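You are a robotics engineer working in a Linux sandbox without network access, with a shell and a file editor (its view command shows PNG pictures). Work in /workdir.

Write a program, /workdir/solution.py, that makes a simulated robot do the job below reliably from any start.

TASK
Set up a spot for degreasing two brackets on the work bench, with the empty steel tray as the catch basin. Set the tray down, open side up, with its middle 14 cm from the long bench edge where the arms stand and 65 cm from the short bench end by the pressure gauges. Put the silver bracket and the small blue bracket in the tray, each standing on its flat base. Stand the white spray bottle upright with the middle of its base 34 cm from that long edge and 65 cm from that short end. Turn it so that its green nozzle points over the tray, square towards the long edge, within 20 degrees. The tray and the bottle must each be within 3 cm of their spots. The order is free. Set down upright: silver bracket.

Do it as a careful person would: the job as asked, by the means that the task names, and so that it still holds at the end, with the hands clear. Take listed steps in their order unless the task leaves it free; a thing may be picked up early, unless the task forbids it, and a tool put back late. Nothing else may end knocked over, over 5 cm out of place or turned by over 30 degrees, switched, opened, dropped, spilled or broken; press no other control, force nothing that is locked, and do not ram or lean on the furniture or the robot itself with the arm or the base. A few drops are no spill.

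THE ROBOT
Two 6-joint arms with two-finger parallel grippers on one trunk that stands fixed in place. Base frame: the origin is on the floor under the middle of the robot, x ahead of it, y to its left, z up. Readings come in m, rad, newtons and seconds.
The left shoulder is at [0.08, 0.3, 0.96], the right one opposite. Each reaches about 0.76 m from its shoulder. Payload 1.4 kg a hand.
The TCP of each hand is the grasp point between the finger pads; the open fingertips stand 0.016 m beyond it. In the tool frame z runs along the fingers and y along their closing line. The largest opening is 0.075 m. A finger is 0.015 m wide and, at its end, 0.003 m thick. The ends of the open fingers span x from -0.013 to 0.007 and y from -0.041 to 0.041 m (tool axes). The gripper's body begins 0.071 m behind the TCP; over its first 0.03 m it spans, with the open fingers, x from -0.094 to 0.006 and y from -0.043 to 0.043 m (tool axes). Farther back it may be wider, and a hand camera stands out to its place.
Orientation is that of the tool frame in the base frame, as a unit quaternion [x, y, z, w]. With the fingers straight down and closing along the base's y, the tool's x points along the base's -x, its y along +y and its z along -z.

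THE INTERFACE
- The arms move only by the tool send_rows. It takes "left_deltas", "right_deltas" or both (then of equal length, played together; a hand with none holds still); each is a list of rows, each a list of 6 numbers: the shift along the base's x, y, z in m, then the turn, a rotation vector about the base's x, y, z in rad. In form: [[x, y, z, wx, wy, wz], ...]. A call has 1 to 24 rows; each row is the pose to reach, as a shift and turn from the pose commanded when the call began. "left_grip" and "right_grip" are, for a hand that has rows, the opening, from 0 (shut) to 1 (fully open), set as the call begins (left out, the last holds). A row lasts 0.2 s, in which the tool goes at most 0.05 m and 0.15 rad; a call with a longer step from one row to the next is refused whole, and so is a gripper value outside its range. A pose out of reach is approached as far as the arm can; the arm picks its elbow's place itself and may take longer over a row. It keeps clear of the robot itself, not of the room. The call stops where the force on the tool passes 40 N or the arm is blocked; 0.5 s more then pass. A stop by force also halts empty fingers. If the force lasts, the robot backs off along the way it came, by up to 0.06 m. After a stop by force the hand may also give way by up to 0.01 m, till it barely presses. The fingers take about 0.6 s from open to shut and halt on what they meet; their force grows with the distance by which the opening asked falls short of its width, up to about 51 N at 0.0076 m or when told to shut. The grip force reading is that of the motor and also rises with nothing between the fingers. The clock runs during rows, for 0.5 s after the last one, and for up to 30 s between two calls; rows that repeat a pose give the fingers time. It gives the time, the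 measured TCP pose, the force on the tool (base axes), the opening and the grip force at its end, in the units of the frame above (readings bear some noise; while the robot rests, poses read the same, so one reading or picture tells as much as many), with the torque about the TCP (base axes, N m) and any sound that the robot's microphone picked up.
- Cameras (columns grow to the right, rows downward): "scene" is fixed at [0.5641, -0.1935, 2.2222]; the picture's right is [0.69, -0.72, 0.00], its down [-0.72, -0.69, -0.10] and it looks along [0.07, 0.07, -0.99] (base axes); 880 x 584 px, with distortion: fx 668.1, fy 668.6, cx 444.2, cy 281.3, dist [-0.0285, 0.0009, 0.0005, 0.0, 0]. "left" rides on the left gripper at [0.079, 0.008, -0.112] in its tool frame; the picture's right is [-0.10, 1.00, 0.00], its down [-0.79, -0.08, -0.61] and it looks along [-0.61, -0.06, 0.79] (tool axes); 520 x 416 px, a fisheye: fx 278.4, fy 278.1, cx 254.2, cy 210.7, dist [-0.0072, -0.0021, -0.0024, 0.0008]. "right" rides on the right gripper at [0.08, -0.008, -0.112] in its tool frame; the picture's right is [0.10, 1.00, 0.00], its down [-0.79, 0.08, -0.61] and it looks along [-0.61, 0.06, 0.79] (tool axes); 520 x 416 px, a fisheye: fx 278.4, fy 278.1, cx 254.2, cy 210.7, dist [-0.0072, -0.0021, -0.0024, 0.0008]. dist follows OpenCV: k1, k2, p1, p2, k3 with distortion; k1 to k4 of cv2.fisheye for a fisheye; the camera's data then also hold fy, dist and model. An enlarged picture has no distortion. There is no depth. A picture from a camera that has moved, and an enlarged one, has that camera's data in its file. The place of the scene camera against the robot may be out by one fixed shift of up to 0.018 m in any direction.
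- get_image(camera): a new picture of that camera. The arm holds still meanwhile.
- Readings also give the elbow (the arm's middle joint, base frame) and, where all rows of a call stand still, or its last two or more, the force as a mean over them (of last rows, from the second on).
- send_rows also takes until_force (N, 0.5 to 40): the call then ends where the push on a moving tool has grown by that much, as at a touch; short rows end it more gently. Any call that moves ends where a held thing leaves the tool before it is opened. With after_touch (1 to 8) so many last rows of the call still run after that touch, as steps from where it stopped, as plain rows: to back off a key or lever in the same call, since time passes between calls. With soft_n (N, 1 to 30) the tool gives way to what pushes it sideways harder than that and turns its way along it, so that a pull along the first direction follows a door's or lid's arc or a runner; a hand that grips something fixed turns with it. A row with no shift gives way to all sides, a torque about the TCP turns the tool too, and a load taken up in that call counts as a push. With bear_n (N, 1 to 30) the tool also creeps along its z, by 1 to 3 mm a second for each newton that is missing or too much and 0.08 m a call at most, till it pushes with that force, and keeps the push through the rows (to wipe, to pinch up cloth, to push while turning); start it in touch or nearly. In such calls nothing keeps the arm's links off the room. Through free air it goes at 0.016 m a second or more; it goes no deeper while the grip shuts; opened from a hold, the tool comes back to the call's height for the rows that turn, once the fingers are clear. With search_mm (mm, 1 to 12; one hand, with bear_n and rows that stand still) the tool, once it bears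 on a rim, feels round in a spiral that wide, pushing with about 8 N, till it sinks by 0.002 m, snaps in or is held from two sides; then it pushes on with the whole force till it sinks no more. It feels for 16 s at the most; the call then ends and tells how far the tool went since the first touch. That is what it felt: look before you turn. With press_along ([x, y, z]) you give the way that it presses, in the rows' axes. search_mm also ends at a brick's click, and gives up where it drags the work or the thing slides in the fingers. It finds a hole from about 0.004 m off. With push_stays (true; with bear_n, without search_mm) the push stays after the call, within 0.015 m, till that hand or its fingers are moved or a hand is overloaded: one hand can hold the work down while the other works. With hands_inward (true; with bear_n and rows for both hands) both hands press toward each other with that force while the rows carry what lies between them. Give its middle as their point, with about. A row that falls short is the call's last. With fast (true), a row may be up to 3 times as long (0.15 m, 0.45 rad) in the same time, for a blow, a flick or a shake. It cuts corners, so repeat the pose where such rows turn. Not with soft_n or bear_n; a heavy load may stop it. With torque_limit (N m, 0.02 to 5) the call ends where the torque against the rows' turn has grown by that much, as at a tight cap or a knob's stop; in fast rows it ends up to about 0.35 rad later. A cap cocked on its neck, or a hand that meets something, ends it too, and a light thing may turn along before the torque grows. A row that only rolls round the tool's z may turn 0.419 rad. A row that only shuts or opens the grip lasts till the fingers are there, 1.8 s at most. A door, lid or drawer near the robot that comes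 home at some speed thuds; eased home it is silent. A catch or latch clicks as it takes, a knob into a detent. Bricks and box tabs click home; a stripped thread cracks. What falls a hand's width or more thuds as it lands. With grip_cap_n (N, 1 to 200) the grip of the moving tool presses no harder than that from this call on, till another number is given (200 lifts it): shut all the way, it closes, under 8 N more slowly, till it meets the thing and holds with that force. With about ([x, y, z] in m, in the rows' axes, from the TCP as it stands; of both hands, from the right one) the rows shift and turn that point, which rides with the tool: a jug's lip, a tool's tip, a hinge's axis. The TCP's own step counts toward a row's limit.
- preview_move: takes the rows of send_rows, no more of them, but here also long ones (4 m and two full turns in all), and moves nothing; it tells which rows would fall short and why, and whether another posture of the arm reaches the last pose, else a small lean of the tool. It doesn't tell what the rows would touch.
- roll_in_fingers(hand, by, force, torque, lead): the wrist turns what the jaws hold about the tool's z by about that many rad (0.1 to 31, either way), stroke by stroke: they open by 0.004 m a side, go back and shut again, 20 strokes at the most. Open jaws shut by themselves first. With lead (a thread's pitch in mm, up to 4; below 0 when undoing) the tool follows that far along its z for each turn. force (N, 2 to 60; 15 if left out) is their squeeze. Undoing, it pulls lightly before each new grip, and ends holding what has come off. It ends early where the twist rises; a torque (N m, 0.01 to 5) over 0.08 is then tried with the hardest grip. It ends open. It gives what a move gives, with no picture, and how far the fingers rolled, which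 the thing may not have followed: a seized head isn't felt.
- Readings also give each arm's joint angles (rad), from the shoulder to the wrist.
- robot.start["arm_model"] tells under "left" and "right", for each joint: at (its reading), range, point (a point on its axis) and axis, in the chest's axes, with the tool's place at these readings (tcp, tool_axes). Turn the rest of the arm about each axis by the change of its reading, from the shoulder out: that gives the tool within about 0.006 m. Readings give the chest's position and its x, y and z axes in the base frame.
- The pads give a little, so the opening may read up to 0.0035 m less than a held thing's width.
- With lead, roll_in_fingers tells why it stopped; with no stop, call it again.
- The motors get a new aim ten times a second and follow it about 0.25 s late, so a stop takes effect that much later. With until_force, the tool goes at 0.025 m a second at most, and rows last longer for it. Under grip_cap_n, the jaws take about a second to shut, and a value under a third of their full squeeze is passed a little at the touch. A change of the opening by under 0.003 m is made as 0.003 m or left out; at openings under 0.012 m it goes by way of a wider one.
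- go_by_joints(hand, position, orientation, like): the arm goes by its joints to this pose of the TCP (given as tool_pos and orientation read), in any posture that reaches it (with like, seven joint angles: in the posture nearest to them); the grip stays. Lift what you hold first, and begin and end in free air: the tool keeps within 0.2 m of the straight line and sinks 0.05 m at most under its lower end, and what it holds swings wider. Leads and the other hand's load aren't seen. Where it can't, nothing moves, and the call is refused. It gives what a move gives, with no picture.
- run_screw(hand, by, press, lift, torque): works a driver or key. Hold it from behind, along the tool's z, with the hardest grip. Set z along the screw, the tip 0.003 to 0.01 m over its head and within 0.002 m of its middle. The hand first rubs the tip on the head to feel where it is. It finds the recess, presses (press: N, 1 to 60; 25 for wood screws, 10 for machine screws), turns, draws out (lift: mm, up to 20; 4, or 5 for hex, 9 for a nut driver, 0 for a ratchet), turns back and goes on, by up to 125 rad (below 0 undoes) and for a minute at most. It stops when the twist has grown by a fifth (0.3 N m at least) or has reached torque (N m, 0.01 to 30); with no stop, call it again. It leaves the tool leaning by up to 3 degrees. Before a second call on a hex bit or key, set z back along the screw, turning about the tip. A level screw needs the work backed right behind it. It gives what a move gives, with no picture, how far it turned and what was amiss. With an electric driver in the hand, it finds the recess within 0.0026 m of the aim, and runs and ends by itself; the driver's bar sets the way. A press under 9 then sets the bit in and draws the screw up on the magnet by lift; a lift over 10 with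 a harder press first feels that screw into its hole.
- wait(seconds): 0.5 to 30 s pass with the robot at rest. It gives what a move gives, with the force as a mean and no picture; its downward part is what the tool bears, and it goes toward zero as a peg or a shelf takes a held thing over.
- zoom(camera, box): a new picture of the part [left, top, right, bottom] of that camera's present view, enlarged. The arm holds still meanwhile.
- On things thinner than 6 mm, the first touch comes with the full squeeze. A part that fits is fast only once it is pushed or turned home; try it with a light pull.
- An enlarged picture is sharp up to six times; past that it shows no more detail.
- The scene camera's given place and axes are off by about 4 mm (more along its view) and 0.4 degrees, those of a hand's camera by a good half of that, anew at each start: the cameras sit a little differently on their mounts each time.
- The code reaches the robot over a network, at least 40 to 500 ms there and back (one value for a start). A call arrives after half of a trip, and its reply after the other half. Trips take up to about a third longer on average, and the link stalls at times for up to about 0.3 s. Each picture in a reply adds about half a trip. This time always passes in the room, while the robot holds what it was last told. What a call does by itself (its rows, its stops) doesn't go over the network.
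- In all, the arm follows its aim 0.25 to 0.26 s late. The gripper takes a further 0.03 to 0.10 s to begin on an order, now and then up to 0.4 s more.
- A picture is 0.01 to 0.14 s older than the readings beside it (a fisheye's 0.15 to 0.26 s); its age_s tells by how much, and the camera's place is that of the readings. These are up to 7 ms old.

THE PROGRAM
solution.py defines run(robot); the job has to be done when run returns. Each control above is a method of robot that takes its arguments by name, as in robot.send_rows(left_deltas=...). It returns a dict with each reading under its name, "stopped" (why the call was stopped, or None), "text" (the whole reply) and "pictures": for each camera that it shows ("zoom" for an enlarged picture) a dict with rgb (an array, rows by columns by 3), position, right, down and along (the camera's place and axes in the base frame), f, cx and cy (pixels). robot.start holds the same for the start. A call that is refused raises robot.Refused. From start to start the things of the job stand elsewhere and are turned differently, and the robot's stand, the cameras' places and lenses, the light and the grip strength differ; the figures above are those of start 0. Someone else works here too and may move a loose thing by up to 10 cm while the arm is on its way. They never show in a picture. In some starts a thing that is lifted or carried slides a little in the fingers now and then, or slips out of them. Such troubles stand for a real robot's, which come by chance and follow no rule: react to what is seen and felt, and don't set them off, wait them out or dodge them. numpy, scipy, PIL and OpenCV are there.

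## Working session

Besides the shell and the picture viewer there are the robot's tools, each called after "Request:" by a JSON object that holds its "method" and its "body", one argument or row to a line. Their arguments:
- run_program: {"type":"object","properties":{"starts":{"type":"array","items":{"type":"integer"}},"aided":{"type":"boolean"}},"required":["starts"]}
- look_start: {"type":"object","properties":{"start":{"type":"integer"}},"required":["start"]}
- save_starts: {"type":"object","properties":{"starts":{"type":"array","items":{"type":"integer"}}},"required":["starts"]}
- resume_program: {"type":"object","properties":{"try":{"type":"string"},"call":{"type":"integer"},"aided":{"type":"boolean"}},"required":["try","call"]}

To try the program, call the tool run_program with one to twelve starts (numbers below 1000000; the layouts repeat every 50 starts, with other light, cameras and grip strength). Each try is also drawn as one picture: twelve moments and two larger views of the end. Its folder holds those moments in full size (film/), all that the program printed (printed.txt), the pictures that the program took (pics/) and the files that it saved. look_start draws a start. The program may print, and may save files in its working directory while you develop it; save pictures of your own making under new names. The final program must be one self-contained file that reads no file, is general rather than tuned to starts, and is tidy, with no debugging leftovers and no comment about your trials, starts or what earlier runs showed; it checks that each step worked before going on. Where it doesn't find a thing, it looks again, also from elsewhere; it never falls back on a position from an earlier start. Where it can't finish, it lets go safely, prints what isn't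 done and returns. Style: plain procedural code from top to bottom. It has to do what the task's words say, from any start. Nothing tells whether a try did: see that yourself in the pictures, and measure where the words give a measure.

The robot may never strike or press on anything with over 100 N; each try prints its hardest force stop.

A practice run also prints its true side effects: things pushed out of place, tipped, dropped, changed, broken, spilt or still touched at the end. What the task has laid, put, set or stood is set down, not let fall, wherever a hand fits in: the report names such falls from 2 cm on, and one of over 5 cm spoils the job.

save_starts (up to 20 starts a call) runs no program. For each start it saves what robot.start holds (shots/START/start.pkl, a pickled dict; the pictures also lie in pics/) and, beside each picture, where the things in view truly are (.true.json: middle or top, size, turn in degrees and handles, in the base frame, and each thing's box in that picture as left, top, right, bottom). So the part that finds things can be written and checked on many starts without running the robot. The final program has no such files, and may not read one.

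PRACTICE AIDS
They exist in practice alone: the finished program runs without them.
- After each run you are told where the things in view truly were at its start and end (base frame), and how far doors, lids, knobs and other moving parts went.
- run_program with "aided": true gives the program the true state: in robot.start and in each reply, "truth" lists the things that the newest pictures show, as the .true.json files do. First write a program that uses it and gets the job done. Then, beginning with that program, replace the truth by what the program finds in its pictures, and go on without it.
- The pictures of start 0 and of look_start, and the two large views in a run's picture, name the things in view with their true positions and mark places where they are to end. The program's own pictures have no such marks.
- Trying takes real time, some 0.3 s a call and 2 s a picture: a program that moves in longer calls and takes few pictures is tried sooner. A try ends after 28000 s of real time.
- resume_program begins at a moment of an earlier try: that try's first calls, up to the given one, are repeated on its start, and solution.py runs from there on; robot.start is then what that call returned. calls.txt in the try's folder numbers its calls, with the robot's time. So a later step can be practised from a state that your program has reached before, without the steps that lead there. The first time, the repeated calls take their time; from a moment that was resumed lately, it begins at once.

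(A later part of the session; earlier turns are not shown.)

```bash
cd /workdir/dev; ls; wc -l src/*.py; cat src/00_head.py src/10_shapes.py src/20_vision.py
```

```text
a.jpg
a.png
b.jpg
build.py
col.py
common.py
ed.py
edges.py
grid.py
hooks.py
kin.py
lib.py
p1.txt
p2.txt
pnp.py
sheet.py
sheet0.jpg
sheet10.jpg
sheet20.jpg
sheet30.jpg
show.py
src
survey.py
t_b.py
t_bot.py
t_c.py
t_dims.py
t_f.py
t_h.py
t_j.py
t_lag.py
t_plan.py
t_q.py
t_r.py
t_scene.py
   73 src/00_head.py
  126 src/10_shapes.py
  289 src/20_vision.py
  142 src/30_arm.py
  310 src/40_plan.py
  120 src/50_move.py
  148 src/60_look.py
  147 src/70_job.py
 1355 total
"""Set up a degreasing spot: tray and spray bottle on their spots, both brackets in the tray.

The program repeats one cycle until the pictures show the job done: survey the bench from
above, choose the next thing, plan a grasp and a low carry, home in on the thing with the
hand camera, carry it and set it down by touch. Poses are 4x4 matrices in the base frame.
"""
import cv2
import numpy as np
from scipy.ndimage import map_coordinates
from scipy.spatial import ConvexHull, cKDTree
from scipy.spatial.transform import Rotation, Slerp

# The bench, and the spots as (distance from the long edge, distance from the gauge end).
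BENCH_TOP, BENCH_DEPTH, BENCH_LENGTH = 0.90, 0.966, 1.63
TRAY_SPOT, BOTTLE_SPOT = (0.14, 0.65), (0.34, 0.65)
TRAY_FLOOR = 0.004

BOTTLE, TRAY, SILVER, BLUE = "spray bottle", "steel tray", "silver bracket", "blue bracket"
BRACKETS = (SILVER, BLUE)
HANDS = ("left", "right")


# ---------------------------------------------------------------- poses

def pose(position=(0, 0, 0), turn=(0, 0, 0)):
    """Poses from positions and rotation vectors; both may be arrays of them."""
    position, turn = np.broadcast_arrays(np.asarray(position, float), np.asarray(turn, float))
    out = np.zeros(position.shape[:-1] + (4, 4))
    out[..., :3, :3] = Rotation.from_rotvec(turn.reshape(-1, 3).copy()).as_matrix().reshape(out[..., :3, :3].shape)
    out[..., :3, 3] = position
    out[..., 3, 3] = 1
    return out


def vector(x, y, z):
    return np.stack(np.broadcast_arrays(x, y, z), -1).astype(float)


def standing(x, y, yaw, height=0.0):
    """Poses of a thing standing upright on the bench, or at a height above it."""
    return pose(vector(x, y, BENCH_TOP + height), vector(0, 0, yaw))


def yaw_of(poses):
    return np.arctan2(poses[..., 1, 0], poses[..., 0, 0])


def wrap(angle, period=2 * np.pi):
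    return (angle + period / 2) % period - period / 2


def apply(poses, points):
    return points @ np.swapaxes(poses[..., :3, :3], -1, -2) + poses[..., None, :3, 3]


def twist(a, b):
    """The shift and the rotation vector that lead from one pose to another."""
    return np.r_[(b - a)[:3, 3], Rotation.from_matrix(b[:3, :3] @ a[:3, :3].T).as_rotvec()]


def apart(a, b):
    """Level distance between the places of two poses."""
    return np.linalg.norm(a[..., :2, 3] - b[..., :2, 3], axis=-1)


def grid(*axes):
    return np.stack(np.meshgrid(*axes, indexing="ij"), -1).reshape(-1, len(axes))


def ramp(value, zero_at, one_at):
    return np.clip((value - zero_at) / (one_at - zero_at), 0, 1)


# ---------------------------------------------------------------- the shapes of the things

def block(x, y, z):
    return grid(x, y, z).astype(float)


def oval(half_x, half_y, z, squareness=2.0, count=20):
    angle = (np.arange(count) + 0.5) * 2 * np.pi / count
    c, s = np.cos(angle), np.sin(angle)
    radius = (abs(c) ** squareness + abs(s) ** squareness) ** (-1 / squareness)
    return vector(half_x * radius * c, half_y * radius * s, z)


def slab(outline, y_from, y_to):
    """An outline in the x-z plane, drawn out along y."""
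    return np.array([(x, y, z) for x, z in outline for y in (y_from, y_to)])


def make_shape(parts, spacing):
    """Convex parts as face planes, and points along their edges with the two faces that meet there."""
    planes, points, tangents, faces = [], [], [], []
    for corners in parts:
        hull = ConvexHull(corners)
        planes.append(np.unique(hull.equations.round(5), axis=0))
        for face, others in enumerate(hull.neighbors):
            for opposite, other in enumerate(others):
                normals = hull.equations[[face, other], :3]
                if other < face or normals[0] @ normals[1] > 0.9999:
                    continue
                a, b = corners[np.delete(hull.simplices[face], opposite)]
                length = np.linalg.norm(b - a)
                count = int(length / spacing + 0.6)
                for share in (np.arange(count) + 0.5) / max(count, 1):
                    points.append(a + share * (b - a))
                    tangents.append((b - a) / length)
                    faces.append(normals)
    return {"parts": parts, "planes": planes, "points": np.array(points),
            "tangents": np.array(tangents), "faces": np.array(faces)}


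def only_edges(shape, keep):
    return dict(shape, **{key: shape[key][keep] for key in ("points", "tangents", "faces")})


def bracket_shape(colour):
    """A plate along x with two ears. Probes are (points, colour map, weight)."""
    arc = np.radians(np.arange(10, 171, 20))
    ear = [(-0.0168, 0.008), (0.0168, 0.008)] + list(zip(0.014 * np.cos(arc), 0.024 + 0.014 * np.sin(arc)))
    shape = make_shape([block((-0.035, 0.035), (-0.014, 0.014), (0, 0.008)),
                        slab(ear, -0.014, -0.008), slab(ear, 0.008, 0.014)], 0.004)
    pads = block((-0.031, -0.021, 0.021, 0.031), (-0.009, 0.009), (0.008,))
    ears = block((-0.006, 0.006), (-0.011, 0.0, 0.011), (0.02,))
    shape["probes"] = [(pads, colour, 0.7), (ears, colour, 0.3),
                       (oval(0.044, 0.024, 0.006, 5), colour, -0.8)]
    shape["holes"] = np.array([(-0.026, 0, 0.008), (0.026, 0, 0.008)])
    shape["boxes"] = [((-0.035, -0.014, 0), (0.035, 0.014, 0.008)), ((-0.016, -0.014, 0), (0.016, 0.014, 0.038))]
    shape.update(radius=0.038, height=0.038, period=np.pi, step=0.004)
    return shape


def tray_shape():
    """A floor, long along x, and four walls."""
    high = (0, 0.022)
    walls = [block((-0.093, 0.093), (side * 0.0585, side * 0.0625), high) for side in (-1, 1)]
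    walls += [block((side * 0.096, side * 0.1), (-0.055, 0.055), high) for side in (-1, 1)]
    shape = make_shape(walls + [block((-0.097, 0.097), (-0.059, 0.059), (0, TRAY_FLOOR))], 0.008)
    floor = block(np.linspace(-0.07, 0.07, 4), (-0.035, 0, 0.035), (0.012,))
    shape["probes"] = [(floor, "pale", 0.4), (oval(0.091, 0.054, 0.018, 8, 28), "thing", 0.6),
                       (oval(0.111, 0.074, 0.012, 8, 28), "thing", -0.8)]
    shape["boxes"] = [((-0.1, y, 0), (0.1, y + 0.005, 0.022)) for y in (-0.0625, 0.0575)]
    shape["boxes"] += [((x, -0.0625, 0), (x + 0.005, 0.0625, 0.022)) for x in (-0.1, 0.095)]
    shape.update(radius=0.118, height=0.022, period=np.pi, step=0.008)
    return shape


def bottle_shape(spacing):
    """Body, neck, collar, head, nozzle and trigger; the nozzle points along x."""
    rings = [oval(*size) for size in ((0.049, 0.026, 0, 2.6), (0.0525, 0.029, 0.006, 2.6), (0.0525, 0.029, 0.1, 2.6),
                                      (0.045, 0.026, 0.12, 2.4), (0.035, 0.0215, 0.138, 2.2), (0.022, 0.019, 0.168),
                                      (0.0142, 0.0142, 0.181), (0.0142, 0.0142, 0.209))]
    body = [np.vstack(rings[:5]), np.vstack(rings[4:7]), np.vstack(rings[6:])]
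    collar = np.vstack([oval(0.0163, 0.0163, z) for z in (0.208, 0.228)])
    head = slab([(0.045, 0.27), (-0.027, 0.267), (-0.034, 0.259), (-0.04, 0.238), (0.012, 0.24), (0.045, 0.252)],
                -0.012, 0.012)
    nozzle = block((0.045, 0.059), (-0.007, 0.007), (0.254, 0.268))
    trigger = slab([(0.031, 0.247), (0.04, 0.247), (0.046, 0.218), (0.044, 0.204), (0.038, 0.204)], -0.006, 0.006)
    shape = make_shape(body + [collar, head, nozzle, trigger], spacing)
    seam = (abs(shape["tangents"][:, 2]) < 1e-6) & (abs(shape["points"][:, 2] - 0.155) < 0.04)
    shape = only_edges(shape, ~seam)
    top = block(np.linspace(-0.028, 0.038, 5), (-0.007, 0.007), (0.262,))
    inside = np.vstack([oval(0.043, 0.02, z, 2.6, 8) for z in (0.01, 0.105)] + [oval(0.016, 0.011, 0.15, 2, 4)])
    around = np.vstack([oval(0.066, 0.042, z, 2.6, 12) for z in (0.01, 0.1)] + [oval(0.072, 0.028, 0.26, 4, 12)])
    green = np.array([(0.052, 0, 0.261), (0.052, 0, 0.266), (0, 0, 0.218)])
    shape["probes"] = [(top, "pale", 0.3), (inside, "thing", 0.4), (green, "green", 0.4), (around, "thing", -0.5)]
    shape["boxes"] = [((-0.0525, -0.029, 0), (0.0525, 0.029, 0.125)), ((-0.042, -0.024, 0.125), (0.042, 0.024, 0.15)),
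                      ((-0.028, -0.02, 0.15), (0.028, 0.02, 0.172)), ((-0.016, -0.016, 0.172), (0.016, 0.016, 0.23)),
                      ((-0.041, -0.013, 0.226), (0.059, 0.013, 0.27)), ((0.031, -0.006, 0.2), (0.047, 0.006, 0.23))]
    shape.update(radius=0.06, height=0.27, period=2 * np.pi, step=spacing)
    return shape


def bottle_front_shape():
    """The bottle as a hand camera sees it: from the front and from below, against the ceiling."""
    shape = bottle_shape(0.005)
    green = np.vstack([block((0.012,), (-0.009, 0, 0.009), (0.215,)), block((0.043,), (-0.003, 0.003), (0.21, 0.228)),
                       block((0.055,), (-0.003, 0.003), (0.257,))])
    plain = np.vstack([block((0.012,), (-0.008, 0, 0.008), (0.197,)), block((0.012,), (-0.023, 0.023), (0.215,)),
                       block((0.055,), (-0.014, 0, 0.014), (0.28,)), block((0.055,), (-0.014, 0.014), (0.257,))])
    shape["probes"] = [(green, "green", 1.0), (plain, "green", -1.0)]
    return only_edges(shape, shape["points"][:, 2] > 0.07)


SHAPES = {BOTTLE: bottle_shape(0.008), TRAY: tray_shape(), SILVER: bracket_shape("pale"), BLUE: bracket_shape("blue")}
BENCH_SHAPE = make_shape([block((0, BENCH_DEPTH), (0, BENCH_LENGTH), (-0.001, 0))], 0.015)
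LONG_EDGES = only_edges(BENCH_SHAPE, abs(BENCH_SHAPE["tangents"][:, 1]) > 0.9)
HAND_SHAPES = {**SHAPES, BOTTLE: bottle_front_shape()}


def finger_outline(side, opening):
    """Corners of one finger in the tool frame, as two convex parts."""
    sections = [(0.016, -0.013, 0.003), (-0.035, -0.04, 0.021), (-0.071, -0.094, 0.037)]
    rings = [block((back, 0.007), (side * opening / 2, side * (opening / 2 + thick)), (z,))
             for z, back, thick in sections]
    return [np.vstack(rings[:2]), np.vstack(rings[1:])]


# ---------------------------------------------------------------- pictures

def project(view, points):
    offset = (points - view["position"]).astype(np.float32)
    x, y, z = (offset @ np.asarray(view[axis], np.float32) for axis in ("right", "down", "along"))
    k = view.get("dist")
    if view.get("model") == "fisheye":
        radius = np.hypot(x, y) + 1e-9
        angle = np.arctan2(radius, z)
        scale = angle * np.polyval([k[3], k[2], k[1], k[0], 1], np.minimum(angle, 1.4) ** 2) / radius
        x, y = x * scale, y * scale
    else:
        x, y = x / np.maximum(z, 1e-3), y / np.maximum(z, 1e-3)
        if k is not None:
            r2 = np.minimum(x * x + y * y, 4)
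            scale = 1 + r2 * (k[0] + r2 * (k[1] + r2 * k[4]))
            x, y = (x * scale + 2 * k[2] * x * y + k[3] * (r2 + 2 * x * x),
                    y * scale + 2 * k[3] * x * y + k[2] * (r2 + 2 * y * y))
    return np.stack([view["f"] * x + view["cx"], view.get("fy", view["f"]) * y + view["cy"]], -1)


def pixel_index(image, pixels):
    rows, columns = image.shape[-2:]
    return (np.clip(pixels[..., 1] + 0.5, 0, rows - 1).astype(int), np.clip(pixels[..., 0] + 0.5, 0, columns - 1).astype(int))


def at(image, pixels):
    return image[pixel_index(image, pixels)]


def analyse(picture):
    """A picture with maps of how its colours differ from the bench's, its gradients and what it can show."""
    view = dict(picture)
    log = np.log(cv2.GaussianBlur(picture["rgb"].astype(np.float32), (0, 0), 0.7) + 8)
    yellow, red, light = (log[..., 0] + log[..., 1]) / 2 - log[..., 2], log[..., 0] - log[..., 1], log[..., 1]
    bench = (yellow > 0.4) & (abs(red) < 0.35) & (light > np.log(70))
    if bench.sum() < 200:
        bench = yellow >= np.percentile(yellow, 90)
    bench_yellow, bench_red, bench_light = (np.median(channel[bench]) for channel in (yellow, red, light))
    grey = ramp(yellow / max(bench_yellow, 0.4), 0.8, 0.5)
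    dark = ramp(light - bench_light, -0.8, -1.2)
    view["light"] = light
    view["blue"] = ramp(yellow, -0.05, -0.4)
    view["green"] = ramp(bench_red - red, 0.15, 0.35) * ramp(yellow, 0.0, 0.2)
    view["pale"] = grey * (1 - dark) * (1 - view["blue"]) * (1 - view["green"])
    view["thing"] = np.maximum.reduce([grey, dark, ramp(abs(bench_red - red), 0.15, 0.35)])
    view["bench"] = (1 - view["thing"]) * ramp(light - bench_light, -0.75, -0.55)
    view["gradients"] = [[cv2.Sobel(channel, cv2.CV_32F, dx, 1 - dx) / 8 for dx in (1, 0)]
                         for channel in (light, 1.5 * yellow, red)]
    view["open"] = np.zeros(light.shape, np.uint8)
    view["open"][2:-2, 2:-2] = 1
    return view


def cover(view, parts, border):
    """Mark what lies behind these convex parts as hidden."""
    for corners in parts:
        between = (corners[:, None] + corners[None]).reshape(-1, 3) / 2
        outline = cv2.convexHull(np.clip(project(view, between), -5000, 5000).round().astype(np.int32))
        cv2.fillConvexPoly(view["open"], outline, 0)
        cv2.polylines(view["open"], [outline], True, 0, 2 * border + 1)


def cover_thing(view, name, place):
    cover(view, [apply(place, part) for part in SHAPES[name]["parts"]], 2)


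def visible_edges(shape, place, view):
    """Edge points of a shape that the camera can see, and the edges' normals in the picture."""
    eye = apply(np.linalg.inv(place), view["position"][None])[0]
    points, faces = shape["points"], shape["faces"]
    facing = np.einsum("nfk,nk->nf", faces, eye - points) > 0
    sharp = np.einsum("nk,nk->n", faces[:, 0], faces[:, 1]) < 0.6
    keep = np.flatnonzero((facing[:, 0] != facing[:, 1]) | (sharp & facing[:, 0]))
    for planes in shape["planes"]:
        rays = eye - points[keep]
        rays /= np.linalg.norm(rays, axis=1, keepdims=True)
        rate = rays @ planes[:, :3].T
        depth = -(points[keep] @ planes[:, :3].T + planes[:, 3]) / np.where(abs(rate) < 1e-9, 1e-9, rate)
        enters, leaves = np.where(rate < 0, depth, 0).max(1), np.where(rate >= 0, depth, np.inf).min(1)
        keep = keep[leaves - enters < 0.001]
    step = 0.002 * shape["tangents"][keep]
    along = project(view, apply(place, points[keep] + step)) - project(view, apply(place, points[keep] - step))
    length = np.linalg.norm(along, axis=1)
    long_enough = length > 0.3 * np.median(length)
    normals = along[:, ::-1] * (1, -1) / np.maximum(length, 1e-9)[:, None]
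    return points[keep][long_enough], normals[long_enough]


def edge_strength(gradients, normal_x, normal_y):
    """From 0 to 1: how clearly an edge runs across the given normal."""
    across = np.sqrt(sum((gx * normal_x + gy * normal_y) ** 2 for gx, gy in gradients))
    along = np.sqrt(sum((gx * normal_y - gy * normal_x) ** 2 for gx, gy in gradients))
    strength = np.maximum(across - along, 0)
    return strength / (strength + 0.04)


def edge_profiles(view, pixels, normals, reach):
    offsets = np.arange(-reach, reach + 0.1, 0.5)
    samples = pixels[:, None] + offsets[:, None] * normals[:, None]
    where = [samples[..., 1], samples[..., 0]]
    gradients = [[map_coordinates(g, where, order=1) for g in pair] for pair in view["gradients"]]
    return offsets, edge_strength(gradients, normals[:, :1], normals[:, 1:]) * at(view["open"], samples)


def colour_score(shape, places, view):
    score = 0
    for points, colour, weight in shape["probes"]:
        pixels = project(view, apply(places, points))
        score = score + weight * np.where(at(view["open"], pixels), at(view[colour], pixels), 0.4).mean(-1)
    return score


def hole_score(shape, place, view):
    """From 0 to 1: whether all of a shape's holes show as dark spots."""
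    if "holes" not in shape:
        return 0.0
    inner, outer = (at(view["light"], project(view, apply(place, shape["holes"][:, None] + oval(radius, radius, 0, 2, 8))))
                    for radius in (0.001, 0.0055))
    return ramp(np.percentile(outer, 25, axis=1) - np.median(inner, axis=1), 0.1, 0.5).min()


def moved(place, pivot, change):
    """A place turned about a pivot and shifted; change is (shift, rotation vector)."""
    return pose(pivot + change[..., :3], change[..., 3:]) @ pose(-pivot) @ place


def fit_edges(shape, guess, view, pivot, slack, reaches, change=(0, 0, 0, 0, 0, 0)):
    """Move a shape from a guess, starting with a given change, until its edges lie on the picture's.

    slack is how far it may be expected to shift and turn, per axis. Returns the change.
    """
    change = np.array(change, float)
    for reach in reaches:
        places = moved(guess, pivot, change + 1e-3 * np.vstack([np.zeros(6), np.eye(6)]))
        points, normals = visible_edges(shape, places[0], view)
        pixels = project(view, apply(places, points))
        slope = np.einsum("ink,nk->ni", pixels[1:] - pixels[0], normals) / 1e-3
        offsets, strength = edge_profiles(view, pixels[0], normals, reach)
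        best = (strength * np.exp(-0.4 * (offsets / reach) ** 2)).argmax(1)
        error, trust = offsets[best], strength[np.arange(len(best)), best] ** 2
        step = np.zeros(6)
        for _ in range(4):
            weight = 0.15 * trust / (1 + ((error - slope @ step) / (0.5 + 0.25 * reach)) ** 2) / (0.5 + 0.1 * reach) ** 2
            step = np.linalg.solve(slope.T @ (weight[:, None] * slope) + np.diag(slack ** -2.0),
                                   slope.T @ (weight * error) - change / slack ** 2)
        change += step
    return change


def edge_score(shape, place, view):
    """The mean strength of a shape's edges in a picture, and the share of them in view."""
    points, normals = visible_edges(shape, place, view)
    pixels = project(view, apply(place, points))
    shown = at(view["open"], pixels) > 0
    strength = edge_profiles(view, pixels, normals, 1.0)[1].max(1)
    return strength[shown].sum() / max(shown.sum(), 1), shown.mean()


def best_distinct(shape, spots, scores, count):
    """The best rows of spots (place, then yaw) that are not mere neighbours of a better one."""
    scores, chosen = scores.copy(), []
    while len(chosen) < count and len(scores) and scores.max() > -np.inf:
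        spot = spots[scores.argmax()]
        chosen.append(spot)
        near = np.linalg.norm(spots[:, :-1] - spot[:-1], axis=1) < 2.6 * shape["step"]
        scores[near & (abs(wrap(spots[:, -1] - spot[-1], shape["period"])) < 0.4)] = -np.inf
    return chosen


def search_near(shape, view, guess, pivot, slack):
    """Find a shape near a guess, within some twice the slack. Returns its place and a quality from 0 to 1."""
    step = max(0.6 * shape["step"], slack[0] / 8)
    step_px = step * view["f"] / np.linalg.norm(guess[:3, 3] + (0, 0, 0.7 * shape["height"]) - view["position"])
    angles = np.arange(8) * np.pi / 8
    spread = np.ones((2 * int(0.5 * step_px + 0.5) + 1,) * 2, np.uint8)
    edges = np.array([cv2.blur(cv2.dilate(edge_strength(view["gradients"], np.cos(a), np.sin(a)).astype(np.float32),
                                          spread), spread.shape) for a in angles])
    edges[:, view["open"] == 0] = 0.25
    shifts = step * grid(*(np.arange(-count, count + 1) for count in (2.5 * slack[:3] / step).astype(int)))
    shifts = shifts[np.linalg.norm(shifts / slack[:3], axis=1) < 2.6]
    turns = int(min(2 * slack[5], shape["period"] / 2) / 0.11)
    spots, scores = [], []
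    for turn in 0.11 * np.arange(-turns, turns + 1):
        changes = np.c_[shifts, np.tile((0, 0, turn), (len(shifts), 1))]
        points, normals = visible_edges(shape, moved(guess, pivot, np.array([0, 0, 0, 0, 0, turn])), view)
        bins = np.round(np.arctan2(normals[:, 1], normals[:, 0]) * 8 / np.pi).astype(int) % 8
        places = moved(guess, pivot, changes)
        pixels = project(view, apply(places, points[::2]))
        scores.append(edges[(bins[::2],) + pixel_index(edges, pixels)].mean(1) + 0.3 * colour_score(shape, places, view)
                      - 0.004 * ((changes / slack) ** 2).sum(1))
        spots.append(changes[:, [0, 1, 2, 5]])
    best, best_quality = guess, 0.0
    reaches = np.maximum(np.array([2.5, 2, 1.5, 1.2, 1, 0.7, 0.5, 0.3, 0.2]) * step_px, 2).round()
    for x, y, z, turn in best_distinct(shape, np.vstack(spots), np.concatenate(scores), 8 if slack[2] > 0.001 else 4):
        change = fit_edges(shape, guess, view, pivot, slack, reaches, (x, y, z, 0, 0, turn))
        place = moved(guess, pivot, change)
        strength, shown = edge_score(shape, place, view)
        looks = max(colour_score(shape, place, view), hole_score(shape, place, view))
        quality = (0.7 * strength + 0.3 * looks) * ramp(shown, 0.1, 0.4) - 0.004 * ((change / slack) ** 2).sum()
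        if quality > best_quality:
            best, best_quality = place, float(quality)
    return best, best_quality


def on_bench(turn):
    """The slack of a thing that stands on the bench and may be turned by about so much."""
    return np.array([0.014, 0.014, 1e-4, 1e-3, 1e-3, turn])


def search_bench(name, view, bench):
    """The likeliest places of a thing on the near part of the bench, judged by colour."""
    shape = SHAPES[name]
    step = 1.25 * shape["step"]
    spots = apply(bench, grid(np.arange(0, 0.56, step), np.arange(0.1, BENCH_LENGTH - 0.05, step), (0,)))
    points, colour, _ = shape["probes"][0]
    pixels = project(view, spots + (0, 0, points[0, 2]))
    around = cv2.dilate(view[colour], np.ones((3, 3), np.uint8))
    spots = spots[(at(around, pixels) > 0.4) & (at(view["open"], pixels) > 0), :2]
    yaws = np.arange(0, shape["period"], 0.17)
    scores = [colour_score(shape, standing(*spots.T, yaw), view) for yaw in yaws]
    spots = np.vstack([np.c_[spots, np.full(len(spots), yaw)] for yaw in yaws])
    found = []
    for spot in best_distinct(shape, spots, np.concatenate(scores), 8):
        start = standing(*spot)
        place = moved(start, start[:3, 3], fit_edges(shape, start, view, start[:3, 3], on_bench(0.5), (3, 2, 2)))
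        found.append((colour_score(shape, place, view) + 0.5 * edge_score(shape, place, view)[0], place))
    return [place for _, place in sorted(found, key=lambda pair: -pair[0])]


def from_above(view, image, origin, size, cell):
    """An image redrawn on a level grid at bench height; rows run along the origin's x."""
    x, y = np.arange(0, size[0], cell), np.arange(0, size[1], cell)
    pixels = project(view, apply(origin, grid(x, y, (0,)))).reshape(len(x), len(y), 2).astype(np.float32)
    return cv2.remap(image, pixels[..., 0], pixels[..., 1], cv2.INTER_LINEAR)


def find_bench(view):
    """The bench's corner between the long edge and the gauge end, and the scene camera's error.

    The known size of the bench tells how high and how tilted the camera really is.
    """
    cell, origin, size = 0.004, standing(0.1, -1.6, 0), (1.7, 3.2)
    seen = from_above(view, view["open"].astype(np.float32), origin, size, cell) > 0.99
    top = ((from_above(view, view["bench"], origin, size, cell) > 0.5) & seen).astype(np.uint8)
    count, labels, stats, _ = cv2.connectedComponentsWithStats(cv2.morphologyEx(top, cv2.MORPH_OPEN, np.ones((3, 3))))
    if count < 2:
        return None
    top = (labels == 1 + stats[1:, cv2.CC_STAT_AREA].argmax()).astype(np.float32)
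    soft = cv2.GaussianBlur(top, (0, 0), 2)
    rim = (top > cv2.erode(top, np.ones((3, 3)))) & (cv2.erode(seen.astype(np.uint8), np.ones((9, 9))) > 0)
    points = np.argwhere(rim) * cell + origin[:2, 3]
    inward = np.stack([cv2.Sobel(soft, cv2.CV_32F, dx, 1 - dx)[rim] for dx in (0, 1)], -1)
    inward /= np.linalg.norm(inward, axis=1, keepdims=True) + 1e-9
    inside = np.argwhere(top > 0) * cell + origin[:2, 3]

    def border(heading):
        """Where the bench begins along a heading, and over what length that border shows."""
        way = np.array([np.cos(heading), np.sin(heading)])
        first = np.percentile(inside @ way, 0.1)
        offsets = (points @ way)[inward @ way > 0.95]
        support = [(np.sum(abs(offsets - offset) < 0.005) * cell, offset) for offset in first + np.arange(-0.02, 0.03, 0.002)]
        return max(support)

    yaw = max(np.arange(-0.3, 0.3, 0.005), key=lambda heading: border(heading)[0])
    (edge_length, edge), (end_length, end), (far_length, far_end) = (border(yaw + turn) for turn in (0, np.pi / 2, -np.pi / 2))
    if edge_length < 0.2:
        return None
    end_seen = end_length > 0.15
    if not end_seen:
        end = -far_end - BENCH_LENGTH if far_length > 0.1 else (end - far_end - BENCH_LENGTH) / 2
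    rough = standing(0, 0, yaw) @ pose((edge, end, 0))
    slack = np.array([0.05, 0.05, 0.012, 0.007, 0.007, 0.05])
    shape = BENCH_SHAPE if end_seen or far_length > 0.1 else LONG_EDGES
    seen_at = moved(rough, view["position"], fit_edges(shape, rough, view, view["position"], slack, (12, 10, 8, 6, 4, 3, 2, 2)))
    middle = np.array([[0.2, 0.85, 0]])
    level = standing(0, 0, yaw_of(seen_at))
    level[:2, 3] = (apply(seen_at, middle) - apply(level, middle))[0, :2]
    return level, level @ np.linalg.inv(seen_at), end_seen


def corrected(picture, correction):
    """A picture whose camera is moved by a rigid correction."""
    picture = dict(picture, position=apply(correction, np.asarray(picture["position"])[None])[0])
    for axis in ("right", "down", "along"):
        picture[axis] = correction[:3, :3] @ picture[axis]
    return picture
```

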